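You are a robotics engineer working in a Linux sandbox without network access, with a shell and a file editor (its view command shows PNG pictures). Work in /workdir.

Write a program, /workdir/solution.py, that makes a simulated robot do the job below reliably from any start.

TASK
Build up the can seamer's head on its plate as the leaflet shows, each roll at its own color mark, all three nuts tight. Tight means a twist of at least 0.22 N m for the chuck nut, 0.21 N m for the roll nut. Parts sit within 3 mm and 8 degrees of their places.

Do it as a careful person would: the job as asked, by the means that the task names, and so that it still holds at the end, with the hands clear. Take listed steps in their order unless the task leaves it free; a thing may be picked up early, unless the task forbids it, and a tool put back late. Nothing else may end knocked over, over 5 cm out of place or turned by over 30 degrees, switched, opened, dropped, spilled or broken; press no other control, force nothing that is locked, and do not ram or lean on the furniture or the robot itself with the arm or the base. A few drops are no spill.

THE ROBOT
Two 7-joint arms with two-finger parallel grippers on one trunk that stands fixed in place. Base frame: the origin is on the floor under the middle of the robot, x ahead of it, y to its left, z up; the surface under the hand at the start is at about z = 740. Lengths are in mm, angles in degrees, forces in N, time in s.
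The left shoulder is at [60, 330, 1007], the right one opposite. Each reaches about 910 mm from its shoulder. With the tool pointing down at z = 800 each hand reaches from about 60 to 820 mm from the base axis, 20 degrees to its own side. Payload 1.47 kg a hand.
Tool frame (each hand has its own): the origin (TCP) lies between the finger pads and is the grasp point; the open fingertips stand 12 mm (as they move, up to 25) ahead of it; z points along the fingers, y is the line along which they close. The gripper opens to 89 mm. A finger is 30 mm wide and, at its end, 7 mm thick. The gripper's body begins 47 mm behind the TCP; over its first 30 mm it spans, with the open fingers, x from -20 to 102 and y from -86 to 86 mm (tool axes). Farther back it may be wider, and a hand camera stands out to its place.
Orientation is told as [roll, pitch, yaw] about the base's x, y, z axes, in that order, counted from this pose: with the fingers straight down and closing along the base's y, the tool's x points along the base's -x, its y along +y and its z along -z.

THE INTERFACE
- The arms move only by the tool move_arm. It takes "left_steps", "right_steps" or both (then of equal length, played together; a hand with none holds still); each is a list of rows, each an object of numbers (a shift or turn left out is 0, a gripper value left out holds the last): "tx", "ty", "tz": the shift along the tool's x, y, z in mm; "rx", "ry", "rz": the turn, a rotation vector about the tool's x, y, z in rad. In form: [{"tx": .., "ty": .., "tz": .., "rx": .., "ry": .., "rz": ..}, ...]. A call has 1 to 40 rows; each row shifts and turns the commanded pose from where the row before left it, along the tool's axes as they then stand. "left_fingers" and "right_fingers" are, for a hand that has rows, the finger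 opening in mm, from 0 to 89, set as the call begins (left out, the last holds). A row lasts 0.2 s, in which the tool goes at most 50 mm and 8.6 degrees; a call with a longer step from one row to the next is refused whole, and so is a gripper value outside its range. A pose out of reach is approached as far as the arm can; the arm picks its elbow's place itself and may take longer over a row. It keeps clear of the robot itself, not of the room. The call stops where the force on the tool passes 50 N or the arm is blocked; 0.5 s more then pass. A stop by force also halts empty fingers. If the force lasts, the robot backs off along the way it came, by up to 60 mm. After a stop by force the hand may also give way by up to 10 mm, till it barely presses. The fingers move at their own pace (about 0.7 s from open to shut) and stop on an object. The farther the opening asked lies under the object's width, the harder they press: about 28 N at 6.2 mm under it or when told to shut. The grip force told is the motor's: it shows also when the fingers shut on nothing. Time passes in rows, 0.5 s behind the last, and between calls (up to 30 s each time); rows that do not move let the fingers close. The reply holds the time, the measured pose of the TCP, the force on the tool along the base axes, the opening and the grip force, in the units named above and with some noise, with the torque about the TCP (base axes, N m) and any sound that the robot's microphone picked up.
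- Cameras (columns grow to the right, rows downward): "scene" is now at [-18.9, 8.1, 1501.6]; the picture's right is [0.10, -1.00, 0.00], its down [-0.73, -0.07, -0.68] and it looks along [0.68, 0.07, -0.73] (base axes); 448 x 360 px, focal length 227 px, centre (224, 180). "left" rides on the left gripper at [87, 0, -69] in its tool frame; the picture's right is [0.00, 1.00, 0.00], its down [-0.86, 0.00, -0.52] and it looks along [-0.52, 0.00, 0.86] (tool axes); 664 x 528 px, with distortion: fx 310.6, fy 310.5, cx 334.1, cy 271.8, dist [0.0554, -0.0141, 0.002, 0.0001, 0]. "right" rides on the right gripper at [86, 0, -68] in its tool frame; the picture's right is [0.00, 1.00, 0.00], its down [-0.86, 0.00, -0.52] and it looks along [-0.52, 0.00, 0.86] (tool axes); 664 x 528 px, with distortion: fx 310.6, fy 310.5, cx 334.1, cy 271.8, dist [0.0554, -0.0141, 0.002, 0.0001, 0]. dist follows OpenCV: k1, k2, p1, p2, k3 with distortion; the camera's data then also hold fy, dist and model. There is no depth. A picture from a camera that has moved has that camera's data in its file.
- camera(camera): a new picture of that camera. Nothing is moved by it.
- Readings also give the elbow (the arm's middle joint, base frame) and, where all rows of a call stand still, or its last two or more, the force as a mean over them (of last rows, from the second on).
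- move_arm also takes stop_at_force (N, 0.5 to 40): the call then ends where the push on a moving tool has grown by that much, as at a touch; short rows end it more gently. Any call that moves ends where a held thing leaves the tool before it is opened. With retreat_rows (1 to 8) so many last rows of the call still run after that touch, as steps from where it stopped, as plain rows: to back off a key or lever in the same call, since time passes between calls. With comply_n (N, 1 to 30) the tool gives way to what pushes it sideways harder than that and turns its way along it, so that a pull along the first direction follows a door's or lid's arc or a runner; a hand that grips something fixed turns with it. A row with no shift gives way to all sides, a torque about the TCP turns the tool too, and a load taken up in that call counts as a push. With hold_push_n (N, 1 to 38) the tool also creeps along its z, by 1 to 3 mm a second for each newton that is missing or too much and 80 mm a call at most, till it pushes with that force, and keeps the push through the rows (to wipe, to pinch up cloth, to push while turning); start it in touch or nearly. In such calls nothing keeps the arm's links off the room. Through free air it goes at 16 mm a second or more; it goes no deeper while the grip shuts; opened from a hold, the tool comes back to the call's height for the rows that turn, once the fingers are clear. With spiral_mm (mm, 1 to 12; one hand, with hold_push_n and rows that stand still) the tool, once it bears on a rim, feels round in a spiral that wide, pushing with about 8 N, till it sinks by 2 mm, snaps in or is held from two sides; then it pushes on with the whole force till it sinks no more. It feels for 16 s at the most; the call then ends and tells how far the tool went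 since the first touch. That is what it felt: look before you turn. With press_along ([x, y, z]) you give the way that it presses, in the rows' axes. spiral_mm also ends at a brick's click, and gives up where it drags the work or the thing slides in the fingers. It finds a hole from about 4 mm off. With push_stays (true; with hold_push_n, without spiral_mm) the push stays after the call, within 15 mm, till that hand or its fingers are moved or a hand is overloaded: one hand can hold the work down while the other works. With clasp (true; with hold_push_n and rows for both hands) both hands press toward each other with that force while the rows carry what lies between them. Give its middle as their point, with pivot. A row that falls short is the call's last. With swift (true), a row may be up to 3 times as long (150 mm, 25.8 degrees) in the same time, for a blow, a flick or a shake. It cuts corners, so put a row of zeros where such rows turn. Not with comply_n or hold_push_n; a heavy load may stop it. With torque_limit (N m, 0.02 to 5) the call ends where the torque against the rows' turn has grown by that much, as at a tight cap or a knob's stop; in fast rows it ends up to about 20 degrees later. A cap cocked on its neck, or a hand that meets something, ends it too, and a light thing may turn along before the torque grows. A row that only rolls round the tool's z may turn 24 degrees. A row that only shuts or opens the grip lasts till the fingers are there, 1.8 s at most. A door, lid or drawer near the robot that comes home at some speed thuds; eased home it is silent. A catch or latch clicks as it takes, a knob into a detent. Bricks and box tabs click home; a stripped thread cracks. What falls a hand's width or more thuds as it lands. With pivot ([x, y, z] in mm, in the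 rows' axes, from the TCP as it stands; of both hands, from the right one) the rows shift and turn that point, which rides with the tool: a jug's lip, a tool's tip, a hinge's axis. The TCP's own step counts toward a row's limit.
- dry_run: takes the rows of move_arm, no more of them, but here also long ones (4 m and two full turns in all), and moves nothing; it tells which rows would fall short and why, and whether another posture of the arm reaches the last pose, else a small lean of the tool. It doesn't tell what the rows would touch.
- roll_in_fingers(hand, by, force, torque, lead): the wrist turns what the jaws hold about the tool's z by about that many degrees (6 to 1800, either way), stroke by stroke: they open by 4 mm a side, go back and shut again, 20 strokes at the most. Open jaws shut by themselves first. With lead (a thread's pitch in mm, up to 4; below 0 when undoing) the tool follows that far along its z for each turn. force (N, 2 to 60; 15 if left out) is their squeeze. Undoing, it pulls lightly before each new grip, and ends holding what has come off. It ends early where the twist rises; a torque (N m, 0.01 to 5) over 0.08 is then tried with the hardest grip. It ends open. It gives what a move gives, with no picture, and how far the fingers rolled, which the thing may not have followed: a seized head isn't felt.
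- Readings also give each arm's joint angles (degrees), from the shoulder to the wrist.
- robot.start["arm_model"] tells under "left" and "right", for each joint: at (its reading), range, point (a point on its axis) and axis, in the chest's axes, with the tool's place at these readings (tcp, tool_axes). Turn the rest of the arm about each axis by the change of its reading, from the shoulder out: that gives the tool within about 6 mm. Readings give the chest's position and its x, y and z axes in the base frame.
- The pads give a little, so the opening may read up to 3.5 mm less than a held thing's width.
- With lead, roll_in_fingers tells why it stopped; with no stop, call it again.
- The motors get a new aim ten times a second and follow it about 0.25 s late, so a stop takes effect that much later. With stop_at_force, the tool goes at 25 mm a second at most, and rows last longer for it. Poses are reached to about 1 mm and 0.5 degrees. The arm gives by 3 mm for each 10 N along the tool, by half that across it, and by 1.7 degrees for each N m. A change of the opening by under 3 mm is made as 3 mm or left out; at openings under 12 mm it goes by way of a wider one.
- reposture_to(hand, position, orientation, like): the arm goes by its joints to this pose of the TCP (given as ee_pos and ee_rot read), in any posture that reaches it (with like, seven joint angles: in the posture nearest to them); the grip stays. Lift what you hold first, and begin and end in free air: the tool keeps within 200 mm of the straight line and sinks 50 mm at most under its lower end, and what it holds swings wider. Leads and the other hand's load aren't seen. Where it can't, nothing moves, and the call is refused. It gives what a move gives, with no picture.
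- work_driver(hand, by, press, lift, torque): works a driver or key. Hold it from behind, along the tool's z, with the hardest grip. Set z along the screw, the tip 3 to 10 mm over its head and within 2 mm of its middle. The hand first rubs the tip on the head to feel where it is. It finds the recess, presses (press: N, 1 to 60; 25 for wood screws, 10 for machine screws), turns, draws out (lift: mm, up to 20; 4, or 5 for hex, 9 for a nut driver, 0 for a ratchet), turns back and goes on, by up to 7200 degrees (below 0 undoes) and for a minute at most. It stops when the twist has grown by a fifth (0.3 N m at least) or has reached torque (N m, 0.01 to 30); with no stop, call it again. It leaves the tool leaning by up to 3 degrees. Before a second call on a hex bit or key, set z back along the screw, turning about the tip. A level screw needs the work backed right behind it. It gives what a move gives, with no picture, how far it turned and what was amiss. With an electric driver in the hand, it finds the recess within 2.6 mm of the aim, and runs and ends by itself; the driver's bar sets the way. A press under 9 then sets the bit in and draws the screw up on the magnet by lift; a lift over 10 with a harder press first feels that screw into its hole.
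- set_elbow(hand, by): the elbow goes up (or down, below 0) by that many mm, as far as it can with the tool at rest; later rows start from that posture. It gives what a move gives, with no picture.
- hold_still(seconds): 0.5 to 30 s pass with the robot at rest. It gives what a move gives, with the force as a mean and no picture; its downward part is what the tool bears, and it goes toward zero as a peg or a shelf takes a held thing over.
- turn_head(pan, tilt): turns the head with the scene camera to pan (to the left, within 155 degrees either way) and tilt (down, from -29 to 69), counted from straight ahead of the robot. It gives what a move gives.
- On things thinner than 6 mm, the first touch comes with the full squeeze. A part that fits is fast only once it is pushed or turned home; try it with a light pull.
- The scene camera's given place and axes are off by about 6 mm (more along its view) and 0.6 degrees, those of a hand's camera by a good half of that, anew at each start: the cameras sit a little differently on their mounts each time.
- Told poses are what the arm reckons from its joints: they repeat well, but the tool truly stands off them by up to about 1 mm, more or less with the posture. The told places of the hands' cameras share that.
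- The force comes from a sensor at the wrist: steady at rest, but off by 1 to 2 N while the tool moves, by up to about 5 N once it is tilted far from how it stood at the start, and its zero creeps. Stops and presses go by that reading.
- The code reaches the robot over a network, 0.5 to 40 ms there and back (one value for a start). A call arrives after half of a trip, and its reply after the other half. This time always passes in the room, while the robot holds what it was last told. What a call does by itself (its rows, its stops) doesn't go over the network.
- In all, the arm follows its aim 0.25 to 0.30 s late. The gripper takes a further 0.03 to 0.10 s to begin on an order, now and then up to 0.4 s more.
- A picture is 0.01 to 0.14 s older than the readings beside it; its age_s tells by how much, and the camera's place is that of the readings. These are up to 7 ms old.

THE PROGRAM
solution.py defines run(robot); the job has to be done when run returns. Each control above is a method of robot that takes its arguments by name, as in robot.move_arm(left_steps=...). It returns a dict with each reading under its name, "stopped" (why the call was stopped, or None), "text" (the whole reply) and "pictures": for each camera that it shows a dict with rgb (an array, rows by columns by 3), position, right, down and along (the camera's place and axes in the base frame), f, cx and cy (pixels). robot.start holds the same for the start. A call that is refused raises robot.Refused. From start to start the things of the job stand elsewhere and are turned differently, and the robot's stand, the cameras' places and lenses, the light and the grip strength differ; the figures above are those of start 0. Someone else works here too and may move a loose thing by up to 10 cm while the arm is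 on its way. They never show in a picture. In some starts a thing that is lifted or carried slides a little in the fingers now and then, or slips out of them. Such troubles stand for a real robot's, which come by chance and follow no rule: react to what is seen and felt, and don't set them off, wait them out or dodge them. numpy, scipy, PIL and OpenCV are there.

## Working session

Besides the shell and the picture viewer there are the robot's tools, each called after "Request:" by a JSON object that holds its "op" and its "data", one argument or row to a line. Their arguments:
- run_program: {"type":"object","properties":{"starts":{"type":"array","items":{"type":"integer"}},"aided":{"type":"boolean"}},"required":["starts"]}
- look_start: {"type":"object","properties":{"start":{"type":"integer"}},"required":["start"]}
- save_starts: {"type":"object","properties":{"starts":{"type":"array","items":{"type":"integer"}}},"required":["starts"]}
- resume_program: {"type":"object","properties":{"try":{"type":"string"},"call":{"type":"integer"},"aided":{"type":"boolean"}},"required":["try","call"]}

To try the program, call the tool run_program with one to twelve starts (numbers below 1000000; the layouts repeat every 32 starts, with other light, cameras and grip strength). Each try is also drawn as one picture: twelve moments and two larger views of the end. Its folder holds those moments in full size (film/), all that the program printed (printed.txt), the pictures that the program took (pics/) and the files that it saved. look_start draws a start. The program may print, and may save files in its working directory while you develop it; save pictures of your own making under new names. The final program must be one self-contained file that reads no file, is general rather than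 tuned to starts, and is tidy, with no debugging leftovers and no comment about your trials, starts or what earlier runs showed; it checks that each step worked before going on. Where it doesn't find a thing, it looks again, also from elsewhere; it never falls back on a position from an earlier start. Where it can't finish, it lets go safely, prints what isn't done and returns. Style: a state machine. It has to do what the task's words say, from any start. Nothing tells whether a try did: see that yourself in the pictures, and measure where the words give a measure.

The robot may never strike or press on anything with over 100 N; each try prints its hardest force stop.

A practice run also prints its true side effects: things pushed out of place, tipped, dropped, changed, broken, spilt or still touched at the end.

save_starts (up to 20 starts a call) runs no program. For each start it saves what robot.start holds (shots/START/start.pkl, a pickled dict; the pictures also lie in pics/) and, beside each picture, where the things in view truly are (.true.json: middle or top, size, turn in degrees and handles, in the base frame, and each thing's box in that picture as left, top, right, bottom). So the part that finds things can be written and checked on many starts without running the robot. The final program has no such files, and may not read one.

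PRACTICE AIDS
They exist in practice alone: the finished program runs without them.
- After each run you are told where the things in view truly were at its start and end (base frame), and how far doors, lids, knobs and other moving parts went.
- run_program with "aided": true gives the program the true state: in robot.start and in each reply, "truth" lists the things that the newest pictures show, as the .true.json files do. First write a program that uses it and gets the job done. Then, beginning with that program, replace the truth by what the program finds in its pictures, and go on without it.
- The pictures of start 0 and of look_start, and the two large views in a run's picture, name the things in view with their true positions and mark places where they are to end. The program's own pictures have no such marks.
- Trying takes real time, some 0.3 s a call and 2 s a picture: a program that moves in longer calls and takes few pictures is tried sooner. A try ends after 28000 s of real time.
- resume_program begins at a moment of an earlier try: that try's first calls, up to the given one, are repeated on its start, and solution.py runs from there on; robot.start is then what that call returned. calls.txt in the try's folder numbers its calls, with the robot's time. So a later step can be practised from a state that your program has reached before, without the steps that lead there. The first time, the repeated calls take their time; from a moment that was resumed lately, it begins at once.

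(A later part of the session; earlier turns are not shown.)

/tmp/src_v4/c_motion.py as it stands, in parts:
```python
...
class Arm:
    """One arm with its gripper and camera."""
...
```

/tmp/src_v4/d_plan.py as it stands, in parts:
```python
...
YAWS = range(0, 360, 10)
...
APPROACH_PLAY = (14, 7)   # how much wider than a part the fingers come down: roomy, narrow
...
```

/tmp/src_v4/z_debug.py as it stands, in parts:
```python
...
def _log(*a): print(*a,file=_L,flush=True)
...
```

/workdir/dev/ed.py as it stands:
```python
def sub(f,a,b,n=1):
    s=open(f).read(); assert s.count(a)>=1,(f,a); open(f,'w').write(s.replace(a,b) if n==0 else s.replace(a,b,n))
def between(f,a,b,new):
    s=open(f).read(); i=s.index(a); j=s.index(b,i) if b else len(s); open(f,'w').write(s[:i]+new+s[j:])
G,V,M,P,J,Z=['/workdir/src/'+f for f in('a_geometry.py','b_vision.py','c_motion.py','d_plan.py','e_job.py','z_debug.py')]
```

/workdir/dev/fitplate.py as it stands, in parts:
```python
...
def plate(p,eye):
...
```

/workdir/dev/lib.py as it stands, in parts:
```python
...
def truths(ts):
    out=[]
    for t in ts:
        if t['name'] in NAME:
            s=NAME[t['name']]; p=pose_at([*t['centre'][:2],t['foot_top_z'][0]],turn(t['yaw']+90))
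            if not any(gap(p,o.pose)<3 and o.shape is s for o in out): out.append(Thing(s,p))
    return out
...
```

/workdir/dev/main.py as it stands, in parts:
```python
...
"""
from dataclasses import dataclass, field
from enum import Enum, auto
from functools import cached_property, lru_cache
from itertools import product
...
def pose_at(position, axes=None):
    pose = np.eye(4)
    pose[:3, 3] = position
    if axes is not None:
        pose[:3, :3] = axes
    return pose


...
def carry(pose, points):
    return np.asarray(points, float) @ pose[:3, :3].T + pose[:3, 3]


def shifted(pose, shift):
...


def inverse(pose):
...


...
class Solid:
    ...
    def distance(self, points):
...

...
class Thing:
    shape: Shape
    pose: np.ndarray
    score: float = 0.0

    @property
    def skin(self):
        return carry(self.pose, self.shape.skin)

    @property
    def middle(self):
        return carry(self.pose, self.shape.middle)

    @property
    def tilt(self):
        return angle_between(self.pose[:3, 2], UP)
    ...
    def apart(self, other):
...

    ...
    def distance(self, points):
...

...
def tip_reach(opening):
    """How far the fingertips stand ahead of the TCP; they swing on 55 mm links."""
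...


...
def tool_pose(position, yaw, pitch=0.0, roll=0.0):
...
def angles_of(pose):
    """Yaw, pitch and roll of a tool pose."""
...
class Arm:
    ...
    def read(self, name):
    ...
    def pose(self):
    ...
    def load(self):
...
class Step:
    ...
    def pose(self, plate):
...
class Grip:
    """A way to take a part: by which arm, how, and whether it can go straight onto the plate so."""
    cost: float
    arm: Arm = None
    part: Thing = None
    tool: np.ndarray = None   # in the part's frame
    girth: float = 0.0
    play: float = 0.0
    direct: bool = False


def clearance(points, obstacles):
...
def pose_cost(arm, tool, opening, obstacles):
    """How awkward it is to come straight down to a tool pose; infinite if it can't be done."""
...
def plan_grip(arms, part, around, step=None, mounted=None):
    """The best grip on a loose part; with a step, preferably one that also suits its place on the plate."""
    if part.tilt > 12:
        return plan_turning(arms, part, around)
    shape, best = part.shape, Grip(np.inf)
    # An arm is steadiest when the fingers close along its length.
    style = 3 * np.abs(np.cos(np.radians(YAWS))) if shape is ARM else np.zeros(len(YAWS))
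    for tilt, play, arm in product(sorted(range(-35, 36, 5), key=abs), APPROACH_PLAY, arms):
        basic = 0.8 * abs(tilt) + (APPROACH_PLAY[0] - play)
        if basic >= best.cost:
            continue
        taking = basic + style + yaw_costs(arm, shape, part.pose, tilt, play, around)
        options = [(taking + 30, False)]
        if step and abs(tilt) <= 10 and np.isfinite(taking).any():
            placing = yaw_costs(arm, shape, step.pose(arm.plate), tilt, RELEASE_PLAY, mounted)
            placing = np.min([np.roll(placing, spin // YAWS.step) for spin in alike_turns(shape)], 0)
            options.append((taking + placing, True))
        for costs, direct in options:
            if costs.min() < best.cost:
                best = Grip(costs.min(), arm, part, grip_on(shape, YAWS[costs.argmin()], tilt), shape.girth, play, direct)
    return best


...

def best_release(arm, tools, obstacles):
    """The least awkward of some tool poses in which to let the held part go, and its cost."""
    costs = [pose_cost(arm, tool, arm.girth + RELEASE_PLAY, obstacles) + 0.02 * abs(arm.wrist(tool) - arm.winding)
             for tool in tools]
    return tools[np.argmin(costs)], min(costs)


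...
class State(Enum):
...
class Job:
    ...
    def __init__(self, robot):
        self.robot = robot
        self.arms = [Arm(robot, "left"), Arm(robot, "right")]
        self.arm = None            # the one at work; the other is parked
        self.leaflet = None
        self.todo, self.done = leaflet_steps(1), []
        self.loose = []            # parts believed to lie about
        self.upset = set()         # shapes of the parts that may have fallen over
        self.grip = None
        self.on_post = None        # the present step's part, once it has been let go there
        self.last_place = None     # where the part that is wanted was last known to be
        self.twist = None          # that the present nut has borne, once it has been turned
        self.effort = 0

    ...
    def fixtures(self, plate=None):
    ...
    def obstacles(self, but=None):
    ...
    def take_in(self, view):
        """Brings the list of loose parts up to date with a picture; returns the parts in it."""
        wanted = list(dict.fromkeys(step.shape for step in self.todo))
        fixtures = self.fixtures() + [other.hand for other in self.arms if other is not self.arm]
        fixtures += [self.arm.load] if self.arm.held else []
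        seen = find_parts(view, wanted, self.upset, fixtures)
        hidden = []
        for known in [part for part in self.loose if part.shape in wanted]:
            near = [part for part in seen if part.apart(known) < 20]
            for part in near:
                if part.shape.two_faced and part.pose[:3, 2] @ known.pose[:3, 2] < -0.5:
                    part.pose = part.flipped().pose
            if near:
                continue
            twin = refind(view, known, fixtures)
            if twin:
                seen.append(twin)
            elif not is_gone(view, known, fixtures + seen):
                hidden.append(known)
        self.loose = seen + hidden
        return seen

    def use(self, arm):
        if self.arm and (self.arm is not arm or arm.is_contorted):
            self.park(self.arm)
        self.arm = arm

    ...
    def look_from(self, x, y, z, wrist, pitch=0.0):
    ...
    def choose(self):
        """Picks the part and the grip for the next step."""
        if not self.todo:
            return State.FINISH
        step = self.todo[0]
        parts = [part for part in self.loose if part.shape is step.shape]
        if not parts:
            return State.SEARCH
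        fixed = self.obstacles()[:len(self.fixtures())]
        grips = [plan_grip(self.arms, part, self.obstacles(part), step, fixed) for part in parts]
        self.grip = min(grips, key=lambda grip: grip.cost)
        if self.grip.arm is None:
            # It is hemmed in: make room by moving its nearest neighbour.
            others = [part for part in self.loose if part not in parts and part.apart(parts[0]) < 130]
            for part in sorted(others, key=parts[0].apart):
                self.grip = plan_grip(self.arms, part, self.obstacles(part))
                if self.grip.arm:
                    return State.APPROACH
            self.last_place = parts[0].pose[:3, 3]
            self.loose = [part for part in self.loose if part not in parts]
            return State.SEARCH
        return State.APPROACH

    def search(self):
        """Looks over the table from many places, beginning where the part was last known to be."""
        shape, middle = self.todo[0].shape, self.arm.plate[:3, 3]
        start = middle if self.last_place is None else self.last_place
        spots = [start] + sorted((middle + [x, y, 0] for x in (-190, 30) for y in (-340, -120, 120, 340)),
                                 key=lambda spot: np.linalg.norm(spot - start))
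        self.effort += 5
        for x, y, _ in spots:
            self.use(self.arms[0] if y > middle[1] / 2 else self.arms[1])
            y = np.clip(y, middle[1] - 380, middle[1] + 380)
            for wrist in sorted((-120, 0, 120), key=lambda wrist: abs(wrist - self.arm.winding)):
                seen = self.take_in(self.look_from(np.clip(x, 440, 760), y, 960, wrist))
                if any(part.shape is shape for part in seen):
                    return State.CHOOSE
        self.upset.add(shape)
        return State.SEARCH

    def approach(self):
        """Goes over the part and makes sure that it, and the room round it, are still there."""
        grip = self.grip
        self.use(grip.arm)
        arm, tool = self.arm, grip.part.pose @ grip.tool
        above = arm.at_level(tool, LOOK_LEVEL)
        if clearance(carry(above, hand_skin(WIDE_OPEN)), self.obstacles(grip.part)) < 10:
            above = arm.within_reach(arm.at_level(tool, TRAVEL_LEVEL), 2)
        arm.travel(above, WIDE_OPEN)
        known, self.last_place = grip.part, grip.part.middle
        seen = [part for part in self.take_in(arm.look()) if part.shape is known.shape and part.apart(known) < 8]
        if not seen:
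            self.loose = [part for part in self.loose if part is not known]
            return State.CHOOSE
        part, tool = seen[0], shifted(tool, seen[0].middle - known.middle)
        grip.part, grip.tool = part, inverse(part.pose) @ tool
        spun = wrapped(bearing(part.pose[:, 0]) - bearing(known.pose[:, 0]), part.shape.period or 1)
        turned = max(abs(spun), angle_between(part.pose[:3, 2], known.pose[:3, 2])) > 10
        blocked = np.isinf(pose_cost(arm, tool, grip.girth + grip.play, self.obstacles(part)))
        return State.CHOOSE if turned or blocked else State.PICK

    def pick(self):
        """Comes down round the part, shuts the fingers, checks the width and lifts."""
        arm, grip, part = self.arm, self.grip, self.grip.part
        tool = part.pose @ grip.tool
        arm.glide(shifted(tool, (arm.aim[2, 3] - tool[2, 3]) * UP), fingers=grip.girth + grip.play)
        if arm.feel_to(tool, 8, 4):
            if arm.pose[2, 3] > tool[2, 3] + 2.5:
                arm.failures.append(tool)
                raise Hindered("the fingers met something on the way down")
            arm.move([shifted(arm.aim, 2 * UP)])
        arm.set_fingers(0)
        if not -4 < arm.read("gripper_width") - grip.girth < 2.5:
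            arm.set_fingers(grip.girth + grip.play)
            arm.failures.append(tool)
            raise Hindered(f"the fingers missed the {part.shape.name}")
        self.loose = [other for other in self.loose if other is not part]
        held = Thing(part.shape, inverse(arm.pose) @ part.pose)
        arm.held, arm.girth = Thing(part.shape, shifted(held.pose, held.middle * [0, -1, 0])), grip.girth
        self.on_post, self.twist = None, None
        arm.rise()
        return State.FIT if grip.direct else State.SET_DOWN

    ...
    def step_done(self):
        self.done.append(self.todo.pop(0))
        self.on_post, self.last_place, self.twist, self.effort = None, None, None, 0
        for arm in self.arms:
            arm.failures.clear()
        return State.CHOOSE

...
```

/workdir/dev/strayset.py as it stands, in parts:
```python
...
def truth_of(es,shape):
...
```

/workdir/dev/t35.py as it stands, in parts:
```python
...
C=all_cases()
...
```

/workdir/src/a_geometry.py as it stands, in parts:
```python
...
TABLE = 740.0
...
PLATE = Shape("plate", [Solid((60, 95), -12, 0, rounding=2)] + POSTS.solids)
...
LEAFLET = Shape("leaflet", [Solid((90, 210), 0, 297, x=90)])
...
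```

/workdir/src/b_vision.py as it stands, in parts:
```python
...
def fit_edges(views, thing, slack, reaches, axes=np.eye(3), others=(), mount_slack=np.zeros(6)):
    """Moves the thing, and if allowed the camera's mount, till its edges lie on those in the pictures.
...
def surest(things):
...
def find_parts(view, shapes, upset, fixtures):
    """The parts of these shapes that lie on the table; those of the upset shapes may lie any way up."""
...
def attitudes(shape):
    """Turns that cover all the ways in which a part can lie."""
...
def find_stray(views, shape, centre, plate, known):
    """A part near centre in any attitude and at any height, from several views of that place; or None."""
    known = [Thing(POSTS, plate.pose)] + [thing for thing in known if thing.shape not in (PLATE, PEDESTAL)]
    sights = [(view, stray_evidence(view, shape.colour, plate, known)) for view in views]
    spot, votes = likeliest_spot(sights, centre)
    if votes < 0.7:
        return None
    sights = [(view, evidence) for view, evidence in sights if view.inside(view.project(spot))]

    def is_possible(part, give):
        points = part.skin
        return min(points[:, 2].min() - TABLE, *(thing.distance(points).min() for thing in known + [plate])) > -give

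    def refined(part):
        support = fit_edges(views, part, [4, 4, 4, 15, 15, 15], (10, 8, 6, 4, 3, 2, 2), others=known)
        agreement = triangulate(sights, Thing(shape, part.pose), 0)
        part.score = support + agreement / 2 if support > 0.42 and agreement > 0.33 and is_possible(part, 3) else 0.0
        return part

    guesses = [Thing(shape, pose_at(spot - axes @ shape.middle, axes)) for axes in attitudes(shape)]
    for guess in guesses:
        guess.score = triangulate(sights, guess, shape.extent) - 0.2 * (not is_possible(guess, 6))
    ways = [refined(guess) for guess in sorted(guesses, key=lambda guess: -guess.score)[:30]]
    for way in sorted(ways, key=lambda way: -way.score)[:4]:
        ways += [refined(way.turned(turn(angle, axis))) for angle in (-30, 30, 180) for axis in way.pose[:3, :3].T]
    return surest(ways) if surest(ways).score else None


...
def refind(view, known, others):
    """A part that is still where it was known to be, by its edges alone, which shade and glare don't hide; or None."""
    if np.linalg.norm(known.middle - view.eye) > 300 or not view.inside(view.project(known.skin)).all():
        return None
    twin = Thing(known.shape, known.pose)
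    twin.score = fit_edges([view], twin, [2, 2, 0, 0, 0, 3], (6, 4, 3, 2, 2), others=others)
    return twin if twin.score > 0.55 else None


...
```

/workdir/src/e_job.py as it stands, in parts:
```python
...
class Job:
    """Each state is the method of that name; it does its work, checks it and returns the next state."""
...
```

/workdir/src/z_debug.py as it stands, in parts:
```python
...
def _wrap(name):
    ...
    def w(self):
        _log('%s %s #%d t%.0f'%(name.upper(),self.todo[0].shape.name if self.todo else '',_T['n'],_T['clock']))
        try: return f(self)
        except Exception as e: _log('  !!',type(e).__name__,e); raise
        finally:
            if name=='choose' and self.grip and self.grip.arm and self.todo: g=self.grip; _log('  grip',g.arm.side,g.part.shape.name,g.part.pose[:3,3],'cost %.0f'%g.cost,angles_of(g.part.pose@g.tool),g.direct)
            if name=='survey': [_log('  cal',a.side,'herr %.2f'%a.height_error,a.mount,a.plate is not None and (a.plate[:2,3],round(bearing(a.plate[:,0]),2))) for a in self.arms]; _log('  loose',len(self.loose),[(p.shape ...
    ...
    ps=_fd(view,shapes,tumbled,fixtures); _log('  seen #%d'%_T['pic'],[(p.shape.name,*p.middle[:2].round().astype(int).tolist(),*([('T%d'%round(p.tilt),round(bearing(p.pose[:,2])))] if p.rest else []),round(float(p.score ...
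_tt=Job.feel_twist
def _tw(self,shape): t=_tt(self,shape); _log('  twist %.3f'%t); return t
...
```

```bash
cd /workdir/dev; cat > e1.py <<'E'
from ed import *
sub(V,'''        points = part.skin
        return min(points[:, 2].min() - TABLE, *(thing.distance(points).min() for thing in known + [plate])) > -give
''','''        points = part.skin
        room = np.min([points[:, 2] - TABLE] + [thing.distance(points) for thing in known + [plate]], 0)
        return np.mean(room < -give) < 0.03
''')
sub(V,'guesses = [Thing(shape, pose_at(spot - axes @ shape.middle, axes)) for axes in attitudes(shape)]',
      'guesses = [Thing(shape, pose_at(spot - axes @ shape.middle, axes)) for axes in attitudes(shape)]')
sub(V,'return surest(ways) if surest(ways).score else None','return replace(surest(ways), astray=True) if surest(ways).score else None')
sub(G,'from dataclasses import dataclass, field','from dataclasses import dataclass, field, replace')
sub(G,'''    score: float = 0.0

    @property
    def skin''','''    score: float = 0.0
    astray: bool = False   # may rest on something other than the table

    @property
    def skin''')
sub(V,'''    twin = Thing(known.shape, known.pose)
    twin.score = fit_edges([view], twin, [2, 2, 0, 0, 0, 3], (6, 4, 3, 2, 2), others=others)
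    return twin if twin.score > 0.55 else None''','''    twin = replace(known)
    twin.score = fit_edges([view], twin, [2, 2, 0, 0, 0, 3], (6, 4, 3, 2, 2), others=others)
    return twin if twin.score > (0.4 if known.astray else 0.55) else None''')
sub(P,'''    direct: bool = False
''','''    direct: bool = False
    doubt: float = 4.0        # how much narrower the part may turn out
''')
sub(P,'''def best_release(''','''def rough_grips(part):
    """Grips from above on a part in any attitude, as cost, tool pose and width, the best first."""
    points = carry(part.pose, np.vstack([solid.skin(2.5) for solid in part.shape.solids])) - part.middle
    grips = []
    for yaw, pitch, aside, depth in product(YAWS, (-25, 0, 25), range(-24, 25, 8), range(-20, 13, 4)):
        axes = tool_pose([0, 0, 0], yaw, pitch)[:3, :3]
        local = points @ axes - [aside, 0, depth]
        between = local[(np.abs(local[:, 0]) < 15) & (local[:, 2] < 0) & (local[:, 2] > -37)]
        low, high = (between[:, 1].min(), between[:, 1].max()) if len(between) else (0, 0)
        if 7 < high - low < 70:
            one, other = (between[np.abs(between[:, 1] - side) < 1].mean(0) for side in (low, high))
            skew = np.linalg.norm((one - other)[::2]) / (high - low)
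            bite = min(-one[2], -other[2], 15 - abs(one[0]), 15 - abs(other[0]))
            if skew < 0.5 and bite > 2:
                lever = abs((one[0] + other[0]) / 2 + aside)
                tool = pose_at(part.middle + axes @ [aside, (low + high) / 2, depth - tip_reach(high - low)], axes)
                grips.append((60 * skew ** 2 + 3 * max(0, 6 - bite) + lever / 2 + (pitch / 15) ** 2, tool, high - low))
    return sorted(grips, key=lambda grip: grip[0])


def plan_rough_grip(arms, part, around):
    """Any grip that will lift a part out of an awkward place."""
    best = Grip(np.inf)
    for (basic, tool, width), play, arm in product(rough_grips(part), APPROACH_PLAY, arms):
        basic += APPROACH_PLAY[0] - play
        if basic < best.cost:
            cost = basic + pose_cost(arm, tool, width + play, around + [(part, 0.0)])
            if cost < best.cost:
                best = Grip(cost, arm, part, inverse(part.pose) @ tool, width, play, doubt=width / 2)
    return best


def best_release(''')
sub(P,'if step and abs(tilt) <= 10 and np.isfinite(taking).any():','if step and not part.astray and abs(tilt) <= 10 and np.isfinite(taking).any():')
sub(J,'''        seen = find_parts(view, wanted, self.upset, fixtures)
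''','''        seen = list(filter(None, [refind(view, part, fixtures) for part in self.loose if part.astray]))
        seen += [part for part in find_parts(view, wanted, self.upset, fixtures + seen)
                 if sum(part.apart(phantom) < 15 for phantom in self.phantoms) < 2]
''')
sub(J,'''        self.grip = None
''','''        self.phantoms = []         # parts that were not there on a closer look
        self.grip = None
''')
between(J,'''        fixed = self.obstacles()[:len(self.fixtures())]''','''    def approach(self):''','''        fixed = self.obstacles()[:len(self.fixtures())]
        neighbours = [part for part in self.loose if part not in parts and part.apart(parts[0]) < 130]
        # Where no proper grip fits, a rough one may; else a neighbour has to make room.
        for plan, candidates in ((partial(plan_grip, step=step, mounted=fixed), parts), (plan_rough_grip, parts),
                                 (plan_grip, sorted(neighbours, key=parts[0].apart)[:1])):
            grips = [plan(self.arms, part, self.obstacles(part)) for part in candidates]
            self.grip = min(grips, key=lambda grip: grip.cost, default=Grip(np.inf))
            if self.grip.arm:
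                return State.APPROACH
        self.last_place = parts[0].middle
        self.loose = [part for part in self.loose if part not in parts]
        return State.SEARCH

    def search(self):
        """Looks over the table from many places, beginning where the part was last known to be."""
        shape, middle = self.todo[0].shape, self.arm.plate[:3, 3]
        start = middle if self.last_place is None else self.last_place
        spots = [start] + sorted((middle + [x, y, 0] for x in (-190, 30) for y in (-340, -120, 120, 340)),
                                 key=lambda spot: np.linalg.norm(spot - start))
        self.effort += 5
        for x, y, _ in spots:
            self.use(self.arms[0] if y > middle[1] / 2 else self.arms[1])
            x, y = np.clip(x, 440, 760), np.clip(y, middle[1] - 380, middle[1] + 380)
            views, found = [], False
            for wrist in sorted((-120, 0, 120), key=lambda wrist: abs(wrist - self.arm.winding)):
                views.append(self.look_from(x, y, 960, wrist))
                found |= any(part.shape is shape for part in self.take_in(views[-1]))
                if found and shape not in self.upset:
                    return State.CHOOSE
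            if (shape in self.upset and self.take_in_stray(views, shape)) or found:
                return State.CHOOSE
        self.upset.add(shape)
        return State.SEARCH

''')
sub(J,'''    def use(self, arm):''','''    def take_in_stray(self, views, shape):
        """Looks under the hand for a part that may have come to rest anyhow; returns whether it is there."""
        others = [part for part in self.loose if part.shape is not shape]
        stray = find_stray(views, shape, self.arm.pose[:2, 3], Thing(PLATE, self.arm.plate), self.fixtures() + others)
        if stray:
            self.loose = [stray] + [part for part in self.loose if part in others or part.apart(stray) > 22]
        return stray is not None

    def use(self, arm):''')
sub(G,'from functools import cached_property, lru_cache','from functools import cached_property, lru_cache, partial')
sub(J,'''            self.loose = [part for part in self.loose if part is not known]
            return State.CHOOSE''','''            self.loose = [part for part in self.loose if part is not known]
            self.phantoms.append(known)
            return State.CHOOSE''')
sub(J,'''        if not -4 < arm.read("gripper_width") - grip.girth < 2.5:''','''        width = float(arm.read("gripper_width"))
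        if not -grip.doubt < width - grip.girth < 2.5:''')
sub(J,'''        arm.held, arm.girth = Thing(part.shape, shifted(held.pose, held.middle * [0, -1, 0])), grip.girth
''','''        arm.held = Thing(part.shape, shifted(held.pose, held.middle * [0, -1, 0]))
        arm.girth = min(grip.girth, width + 4)
''')
sub(J,'''self.effort = None, None, None, 0
''','''self.effort = None, None, None, 0
        self.phantoms.clear()
''')
sub(Z,'''_tt=Job.feel_twist''','''_fs=find_stray
def find_stray(*a):
    p=_fs(*a); _log('  stray',p and (p.shape.name,p.middle.round(),round(p.tilt),round(p.score,2))); return p
_tt=Job.feel_twist''')
sub(Z,"angles_of(g.part.pose@g.tool),g.direct)","angles_of(g.part.pose@g.tool),g.direct,'ROUGH %.0f'%g.girth if g.doubt!=4 else '')")
E
python e1.py; rm e1.py
cat > t37.py <<'E'
from t35 import *
poses=pickle.load(open('/tmp/t35.pkl','rb'))
def one(i):
    run,es,shape=C[i]; fx=es[0].others; T=truth_of(es,shape)
    if poses[i] is None: return
    part=Thing(shape,poses[i],astray=True)
    up=[t for t in truths([t for t in T if t['tilt']<3 and abs(t['foot_top_z'][0]-740)<2]) if t.apart(part)>5]
    rb=types.SimpleNamespace(start=pickle.load(open(glob.glob('/workdir/shots/*/start.pkl')[0],'rb')))
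    arms=[Arm(rb,'left'),Arm(rb,'right')]
    for a in arms: a.plate=fx[0].pose
    obs=[(t,6.0 if t.shape is LEAFLET else 0) for t in fx if t.shape.name!='hand']+[(t,2.5) for t in up]
    s='%2d %-14s T%3d z%.0f'%(i,shape.name,part.tilt,part.middle[2])
    for f in(plan_grip,plan_rough_grip):
        t0=time.time(); g=f(arms,part,obs); s+=' | %s %.0fs '%(f.__name__[5:10],time.time()-t0)
        s+='cost %3.0f w %.0f+%d %s %s'%(g.cost,g.girth,g.play,angles_of(part.pose@g.tool).round(),((part.pose@g.tool)[:3,3]-part.middle).round()) if g.arm else 'NONE'
    return s
if __name__=='__main__':
    with Pool(2) as p: print('\n'.join(filter(None,p.map(one,range(len(poses)),1))))
E
time python t35.py | grep -E 'found|truth \[\(' | cut -c1-175 | grep -v 'ERR [012]$'; time python t37.py
```

```text
20 018_start67 roll arm       25s truth [([700.0, -97.0, 755.0], 90)] found [643. 204. 791.] T28 1.09 0 ERR 309
23 018_start68 roll nut        5s truth [] found [585. 226. 748.] T176 1.00 0
24 018_start69 bushing         0s truth [([650.0, 47.0, 751.0], 103)]
33 018_start70 roll nut        4s truth [([740.0, 0.0, 754.0], 90)]
40 018_start73 roll nut        4s truth [] found [535.  72. 753.] T77 0.62 0
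41 018_start73 roll nut        4s truth [] found [531.  74. 751.] T49 0.60 0
 1 roll arm       T135 z779 | grip 36s NONE | rough 1s cost  17 w 32+14 [-120.   25.    0.] [-7. -9. 44.]
 2 roll arm       T 36 z822 | grip 6s cost   6 w 10+14 [-105.   15.   -0.] [ -5. -18.  34.] | rough 1s cost  12 w 32+14 [-110.    0.    0.] [-3. -7. 25.]
 3 gold roll      T 68 z822 | grip 6s cost  11 w 45+14 [89. 30. -0.] [ 0.  8. 10.] | rough 2s cost   4 w 45+14 [90.  0.  0.] [-0. -0. 15.]
 5 roll arm       T  0 z764 | grip 2s cost  31 w 10+14 [160.  -0.   0.] [ 0.  0. 33.] | rough 1s cost   4 w 10+14 [140.   0.   0.] [ 0.  0. 33.]
 6 roll arm       T 12 z810 | grip 6s cost   4 w 10+14 [-159.   -5.    0.] [ 6.  2. 39.] | rough 1s cost   7 w 10+14 [-160.    0.    0.] [-0.  0. 37.]
 8 chuck spacer   T 89 z758 | grip 8s cost  64 w 36+14 [172.  25.   0.] [-13.   2.  15.] | rough 1s cost  11 w 36+14 [170.  25.   0.] [-16.   3.  15.]
12 gold roll      T  5 z792 | grip 5s cost  33 w 45+14 [-151.    1.   -5.] [ 0. -2. 22.] | rough 3s cost   4 w 45+14 [90.  0.  0.] [ 0.  8. 19.]
13 seaming chuck  T  1 z792 | grip 5s cost  36 w 52+14 [121.   2.   1.] [-0.  1. 16.] | rough 4s cost   8 w 52+14 [110.   0.   0.] [-3.  8. 14.]
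14 chuck nut      T 90 z801 | grip 5s cost  18 w 34+14 [-154.   60.    0.] [-12.  -6.  10.] | rough 1s cost   3 w 37+14 [-130.    0.    0.] [ 0.  0. 16.]
16 roll arm       T  0 z794 | grip 4s cost  38 w 10+14 [135.  -0.   0.] [ 0. -0. 33.] | rough 3s cost   4 w 10+14 [120.   0.   0.] [ 0.  0. 41.]
17 bushing        T  0 z795 | grip 3s cost  30 w 18+14 [-130.   -0.   -1.] [ 0. -0. 22.] | rough 1s cost   4 w 18+14 [-130.    0.    0.] [ 0. -0. 21.]
19 roll arm       T 28 z774 | grip 6s cost   5 w 10+14 [90. 10.  0.] [ 0. 15. 37.] | rough 1s cost   6 w 32+14 [80.  0.  0.] [-0.  0. 17.]
20 roll arm       T 28 z773 | grip 6s cost   5 w 10+14 [90. 10. -0.] [-0. 15. 37.] | rough 1s cost   7 w 32+14 [80.  0.  0.] [-0.  0. 17.]
21 bushing        T  1 z794 | grip 3s cost  30 w 18+14 [-170.   -0.    1.] [ 0.  0. 22.] | rough 1s cost   4 w 18+14 [180.   0.   0.] [-0.  0. 25.]
22 roll nut       T171 z747 | grip 5s cost  79 w 28+14 [123.  65.   0.] [-8. 13. 18.] | rough 2s cost   6 w 28+14 [-70.   0.   0.] [ 0.  0. 21.]
23 roll nut       T176 z748 | grip 2s cost  77 w 28+14 [109.  62.  -7.] [-7. 13. 19.] | rough 3s cost   5 w 28+14 [-80.   0.   0.] [-0. -0. 17.]
25 bushing        T102 z795 | grip 49s NONE | rough 6s cost  20 w 31+14 [160.   0.   0.] [-15.   5.  25.]
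26 gold roll      T 61 z819 | grip 8s cost  10 w 45+14 [110.  30.  -0.] [-3.  7. 10.] | rough 2s cost   4 w 45+14 [110.   0.   0.] [ 0.  0. 11.]
27 blue roll      T127 z807 | grip 6s cost  43 w 45+14 [-152.  -30.   11.] [ 7.  7. 12.] | rough 3s cost  11 w 46+14 [-150.   25.    0.] [ 1.  0. 17.]
31 thrust collar  T178 z788 | grip 0s NONE | rough 10s cost  20 w 27+14 [-150.    0.    0.] [-7. -4. 25.]
32 thrust collar  T  1 z797 | grip 4s cost  52 w 27+7 [-115.    0.   -1.] [ 0. -0. 22.] | rough 6s cost  11 w 27+14 [-150.    0.    0.] [-7. -4. 13.]
35 roll arm       T  9 z802 | grip 4s cost  35 w 10+14 [87. 12.  6.] [ 4.  4. 33.] | rough 1s cost  10 w 10+14 [-130.    0.    0.] [ 0. -0. 45.]
36 bushing        T103 z795 | grip 44s NONE | rough 3s cost   9 w 31+14 [130.   0.   0.] [-0. -0. 17.]
37 gold roll      T  1 z792 | grip 3s cost  48 w 45+14 [-130.    6.   -1.] [ 0. -0. 24.] | rough 5s cost   8 w 45+14 [-140.    0.    0.] [ 6.  5. 15.]
40 roll nut       T 77 z753 | grip 19s cost  31 w 28+14 [104. -10.   0.] [ 1. -4. 21.] | rough 2s cost   8 w 31+14 [-40.  25.   0.] [-0.  0. 18.]
41 roll nut       T 49 z751 | grip 45s cost  35 w 28+14 [103.   1.   9.] [ 3.  3. 21.] | rough 2s cost   5 w 31+14 [-30.   0.   0.] [ 7. -4. 17.]
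real	2m44.615s
user	5m21.456s
sys	0m1.547s

real	3m19.079s
user	5m54.693s
sys	0m0.167s
```

```bash
cd /workdir; ls; wc -l src/*; cat src/a_geometry.py
```

```text
dev
montage.py
pics
runs
shots
solution.py
src
start0
  300 src/a_geometry.py
  440 src/b_vision.py
  213 src/c_motion.py
  209 src/d_plan.py
  475 src/e_job.py
   64 src/z_debug.py
 1701 total
"""Builds up the can seamer's head on its plate, in the leaflet's order.

Lengths are in mm, angles in degrees, forces in N; a pose is a 4 x 4 matrix.
"""
from dataclasses import dataclass, field, replace
from enum import Enum, auto
from functools import cached_property, lru_cache, partial
from itertools import product

import cv2
import numpy as np
from scipy.ndimage import gaussian_filter1d
from scipy.spatial.transform import Rotation

TABLE = 740.0
PLATE_TOP = TABLE + 44.0
UP = np.array([0.0, 0.0, 1.0])


# ------------------------------------------------------------------ geometry

def pose_at(position, axes=None):
    pose = np.eye(4)
    pose[:3, 3] = position
    if axes is not None:
        pose[:3, :3] = axes
    return pose


def turn(degrees, axis=UP):
    return Rotation.from_rotvec(np.radians(degrees) * np.asarray(axis, float)).as_matrix()


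def carry(pose, points):
    return np.asarray(points, float) @ pose[:3, :3].T + pose[:3, 3]


def shifted(pose, shift):
    return pose_at(pose[:3, 3] + shift, pose[:3, :3])


def inverse(pose):
    return pose_at(-pose[:3, 3] @ pose[:3, :3], pose[:3, :3].T)


def unit(vectors):
    return vectors / (np.linalg.norm(vectors, axis=-1, keepdims=True) + 1e-12)


def bearing(vector):
    return np.degrees(np.arctan2(vector[1], vector[0]))


def wrapped(angle, period=360.0):
    return (angle + period / 2) % period - period / 2


def angle_between(a, b):
    return np.degrees(np.arccos(np.clip(unit(a) @ unit(b), -1, 1)))


def gap(a, b):
    """Level distance between the origins of two poses."""
    return np.linalg.norm(a[:2, 3] - b[:2, 3])


class Solid:
    """An upright cylinder (size is a radius) or box (size is two half widths)."""

    def __init__(self, size, low, high, x=0.0, y=0.0, rounding=0.8, chamfer=0.0):
        self.is_round = np.isscalar(size)
        self.half = np.array([*np.broadcast_to(size, 2), (high - low) / 2], float)
        self.centre = np.array([x, y, (low + high) / 2], float)
        self.rounding, self.chamfer = rounding, chamfer

    def distance(self, points):
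        offset = points - self.centre
        beyond = np.abs(offset) - self.half
        if self.is_round:
            radial = np.hypot(offset[..., 0], offset[..., 1]) - self.half[0]
            beyond = np.stack([radial, beyond[..., 2]], -1)
        return np.linalg.norm(np.maximum(beyond, 0), axis=-1) + np.minimum(beyond.max(-1), 0)

    def entry(self, eye, rays, grow):
        """How far along each ray the solid begins; infinite for a miss."""
        start, half = eye - self.centre, self.half + grow
        near, far = 0.0, np.inf
        for k in [2] if self.is_round else range(3):
            step = 1 / (rays[..., k] + 1e-12)
            middle, spread = -start[k] * step, half[k] * np.abs(step)
            near, far = np.maximum(near, middle - spread), np.minimum(far, middle + spread)
        if self.is_round:
            level = rays[..., 0] ** 2 + rays[..., 1] ** 2 + 1e-12
            middle = -(rays[..., :2] @ start[:2]) / level
            spread = np.sqrt(np.maximum(middle ** 2 - (start[:2] @ start[:2] - half[0] ** 2) / level, 0))
            near, far = np.maximum(near, middle - spread), np.minimum(far, middle + spread)
        return np.where(near < far, near, np.inf)

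    def rim(self, height, spacing, inset=0.0):
        """Points round the solid at a height over its centre, and the wall's normals there."""
        half = self.half - inset
        if self.is_round:
            angles = np.linspace(0, 2 * np.pi, max(10, int(2 * np.pi * half[0] / spacing)), endpoint=False)
            normals = np.c_[np.cos(angles), np.sin(angles), 0 * angles]
            points = normals * half[0]
        else:
            points, normals = [], []
            for across, along in ((0, 1), (1, 0)):
                count = max(3, int(2 * half[along] / spacing))
                steps = np.linspace(-half[along], half[along], count + 2)[1:-1, None] * np.eye(3)[along]
                for normal in (np.eye(3)[across], -np.eye(3)[across]):
                    points.append(steps + normal * half[across])
                    normals.append(np.tile(normal, (count, 1)))
            points, normals = np.vstack(points), np.vstack(normals)
        return points + self.centre + height * UP, normals

    def edges(self, eye, spacing, hollow=False):
        """The edges that face the eye: their corners, where they seem to lie, and their directions."""
        top, slope = self.half[2], self.chamfer
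        points, wall = self.rim(top, spacing, slope)
        facing = -1 if hollow else 1
        groups = [(points, facing * wall, UP + 0 * wall)]
        points, wall = self.rim(-top, spacing)
        groups.append((points, facing * wall, -UP + 0 * wall))
        if slope:
            points, wall = self.rim(top - slope, spacing)
            groups.append((points, wall, unit(wall + UP)))
        found = []
        for points, one, other in groups:
            sight = unit(eye - points)
            a, b = (one * sight).sum(1, keepdims=True), (other * sight).sum(1, keepdims=True)
            bulge = unit(np.where(a * b < 0, np.abs(b) * one + np.abs(a) * other, one + other))
            seeming = points + (0 if slope else self.rounding) * (bulge - one - other)
            found.append(np.stack([points, seeming, unit(np.cross(one, other))], 1)[np.maximum(a, b)[:, 0] > 0])
        if self.is_round and not hollow:
            sight = (eye - self.centre) * [1, 1, 0]
            aside = np.degrees(np.arccos(min(1.0, self.half[0] / (np.linalg.norm(sight) + 1e-9))))
            heights = np.arange(1.5 - top, top - 1 - slope, spacing)[:, None] * UP
            for side in (aside, -aside):
                points = self.centre + turn(side) @ unit(sight) * self.half[0] + heights
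                found.append(np.stack([points, points, UP + 0 * points], 1))
        return np.vstack(found)

    def skin(self, spacing):
        """Points all over the surface."""
        steps = [np.linspace(-h, h, int(np.ceil(2 * h / spacing)) + 1) for h in self.half]
        if self.is_round:
            return np.vstack([self.rim(height, spacing)[0] for height in steps[2]])
        points = np.stack(np.meshgrid(*steps), -1).reshape(-1, 3)
        return points[np.isclose(np.abs(points), self.half).any(1)] + self.centre


@dataclass(eq=False)
class Shape:
    """Solids and holes in a thing's own frame, whose origin is the middle of its foot."""
    name: str
    solids: list
    holes: list = field(default_factory=list)
    colour: str = ""
    period: float = 0.0   # turn after which it fits again; 0 for a round thing
    girth: float = 0.0    # width where the fingers take it when it stands upright
    tips: float = 2.0     # height of the fingertips over its foot in that grip
    rests: tuple = ()     # tilts about its x axis, other than upright, at which it can lie
    handle: Solid = None  # where the fingers take it then
    two_faced: bool = False   # looks the same either way up

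    @cached_property
    def middle(self):
        return np.average([solid.centre for solid in self.solids], 0, [solid.half.prod() for solid in self.solids])

    @property
    def height(self):
        return max(solid.centre[2] + solid.half[2] for solid in self.solids)

    @cached_property
    def skin(self):
        return np.vstack([solid.skin(7) for solid in self.solids])

    @cached_property
    def extent(self):
        return max(np.linalg.norm(np.abs(solid.centre) + solid.half) for solid in self.solids)


@dataclass(eq=False)
class Thing:
    shape: Shape
    pose: np.ndarray
    score: float = 0.0
    astray: bool = False   # may rest on something other than the table

    @property
    def skin(self):
        return carry(self.pose, self.shape.skin)

    @property
    def middle(self):
        return carry(self.pose, self.shape.middle)

    @property
    def tilt(self):
        return angle_between(self.pose[:3, 2], UP)

    @property
    def rest(self):
        """The tilt at which it comes to lie."""
        return min((0, *self.shape.rests), key=lambda rest: abs(rest - self.tilt))

    def apart(self, other):
        return np.linalg.norm((self.middle - other.middle)[:2])

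    def turned(self, spin):
        """The thing, turned by a matrix about its middle."""
        return Thing(self.shape, pose_at(self.middle - spin @ self.middle, spin) @ self.pose, self.score)

    def flipped(self):
        return self.turned(turn(180, self.pose[:3, 0]))

    def laid_at(self, spot, level=TABLE):
        return Thing(self.shape, shifted(self.pose, [*(spot - self.middle)[:2], level - self.skin[:, 2].min()]))

    def settled(self):
        """The part as it comes to lie when it is let go just over the table."""
        return self.turned(turn(self.rest - self.tilt, unit(np.cross(UP, self.pose[:3, 2])))).laid_at(self.middle)

    def distance(self, points):
        local = carry(inverse(self.pose), points)
        return np.min([solid.distance(local) for solid in self.shape.solids], 0)

    def entry(self, eye, rays, grow=0.0):
        eye, rays = carry(inverse(self.pose), eye), rays @ self.pose[:3, :3]
        return np.min([solid.entry(eye, rays, grow) for solid in self.shape.solids], 0)

    def edges(self, eye, spacing, blockers):
        """Points and directions, in its own frame, of the edges that the eye can see."""
        local = carry(inverse(self.pose), eye)
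        edges = np.vstack([solid.edges(local, spacing) for solid in self.shape.solids]
                          + [hole.edges(local, spacing, True) for hole in self.shape.holes])
        rays = carry(self.pose, edges[:, 0]) - eye
        seen = self.entry(eye, rays, -0.15) > 1
        for blocker, margin in blockers:
            seen &= blocker.entry(eye, rays, margin) > 1
        return edges[seen, 1], edges[seen, 2]


def ring(name, radius, height, bore, colour, tips, groove=0.0):
    walls = [Solid(radius, 0, height, rounding=0.9)]
    if groove:
        walls = [Solid(radius - depth, third * height / 3, (third + 1) * height / 3)
                 for third, depth in enumerate((0, groove, 0))]
    return Shape(name, walls, [Solid(bore, 0, height, rounding=0.4)], colour, 0, 2 * radius, tips,
                 (90, 180), Solid(radius, 0, height), two_faced=True)


SPACER = ring("chuck spacer", 18, 19.5, 12.4, "black", 3)
CHUCK = Shape("seaming chuck", [Solid(26, 0, 8.5, rounding=0.1), Solid(24, 8.5, 16.7, rounding=1.5)],
              [Solid((8.5, 8.5), 0, 16.7, rounding=0)], "pale", 90, 52, 1.5, (180,), Solid(26, 0, 8.5))
CHUCK_NUT = ring("chuck nut", 16.8, 16.1, 6, "red", 4)
ARM = Shape("roll arm", [Solid((50.5, 15.3), 0, 13.7), Solid(5, 13.7, 43), Solid(4, 43, 60, chamfer=1)],
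            [Solid(7.3, 0, 13.7, x=-36), Solid(4.3, 0, 13.7, x=36)], "pale", 360, 10, 17, (90,), Solid(5, 28, 43))
BUSHING = Shape("bushing", [Solid(13.4, 0, 4.5, rounding=0.65), Solid(9, 4.5, 23, chamfer=1.2)],
                [Solid(5.2, 0, 23, rounding=1.2)], "bronze", 0, 18, 7, (104, 180), Solid(13.4, 0, 4.5))
GOLD_ROLL = ring("gold roll", 22.4, 17.9, 9.3, "gold", 8, groove=3)
BLUE_ROLL = ring("blue roll", 22.4, 17.9, 9.3, "blue", 8, groove=3)
COLLAR = ring("thrust collar", 13.5, 8.2, 5.5, "pale", 1.5)
ROLL_NUT = ring("roll nut", 13.8, 13.9, 4.3, "black", 3.5)
PARTS = (SPACER, CHUCK, CHUCK_NUT, ARM, BUSHING, GOLD_ROLL, BLUE_ROLL, COLLAR, ROLL_NUT)

STUD_Y = 58.0
SPINDLE = [Solid(11.5, 0, 17.5, chamfer=1), Solid((8, 8), 17.5, 35.4, chamfer=2), Solid(5, 35.4, 55, chamfer=1.2)]
STUDS = [Solid(radius, 0, height, x, y, chamfer=1.6)
         for x, radius, height in ((-36, 7, 24), (36, 4, 18.5)) for y in (STUD_Y, -STUD_Y)]
POSTS = Shape("posts", SPINDLE + STUDS, colour="pale")
PLATE = Shape("plate", [Solid((60, 95), -12, 0, rounding=2)] + POSTS.solids)
PEDESTAL = Shape("pedestal", [Solid((54, 88), TABLE - PLATE_TOP, -12)])
LEAFLET = Shape("leaflet", [Solid((90, 210), 0, 297, x=90)])
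LEAFLET_LEAN = 27.0


def tip_reach(opening):
    """How far the fingertips stand ahead of the TCP; they swing on 55 mm links."""
    return np.sqrt(55.0 ** 2 - (opening / 2 - 9.035) ** 2) - 30.04


@lru_cache(maxsize=None)
def hand_shape(opening):
    """The gripper in its tool frame, without the camera."""
    tip, inner = tip_reach(opening), opening / 2
    solids = [Solid((30, 52), -62, -46), Solid((37, 58), -165, -62), Solid((10, 25), -118, -68, x=-46)]
    for side in (1, -1):
        for width, near, far, start, end in ((15, 0, 7, 0, 7), (15, 0, 14, 7, 37), (10, 0, 20, 37, 50),
                                             (10, 2, 34, 50, 62), (10, 2, 49, 62, 95)):
            solids.append(Solid((width, (far - near) / 2), tip - end, tip - start, y=side * (inner + (near + far) / 2)))
    return Shape("hand", solids)


@lru_cache(maxsize=None)
def hand_skin(opening):
    """Points all over the gripper, its camera and the wrist, in the tool frame."""
    solids = hand_shape(opening).solids + [Solid((18, 17), -95, -46, x=86), Solid(58, -305, -165)]
    return np.vstack([solid.skin(6 if solid.centre[2] > -90 else 20) for solid in solids])
```

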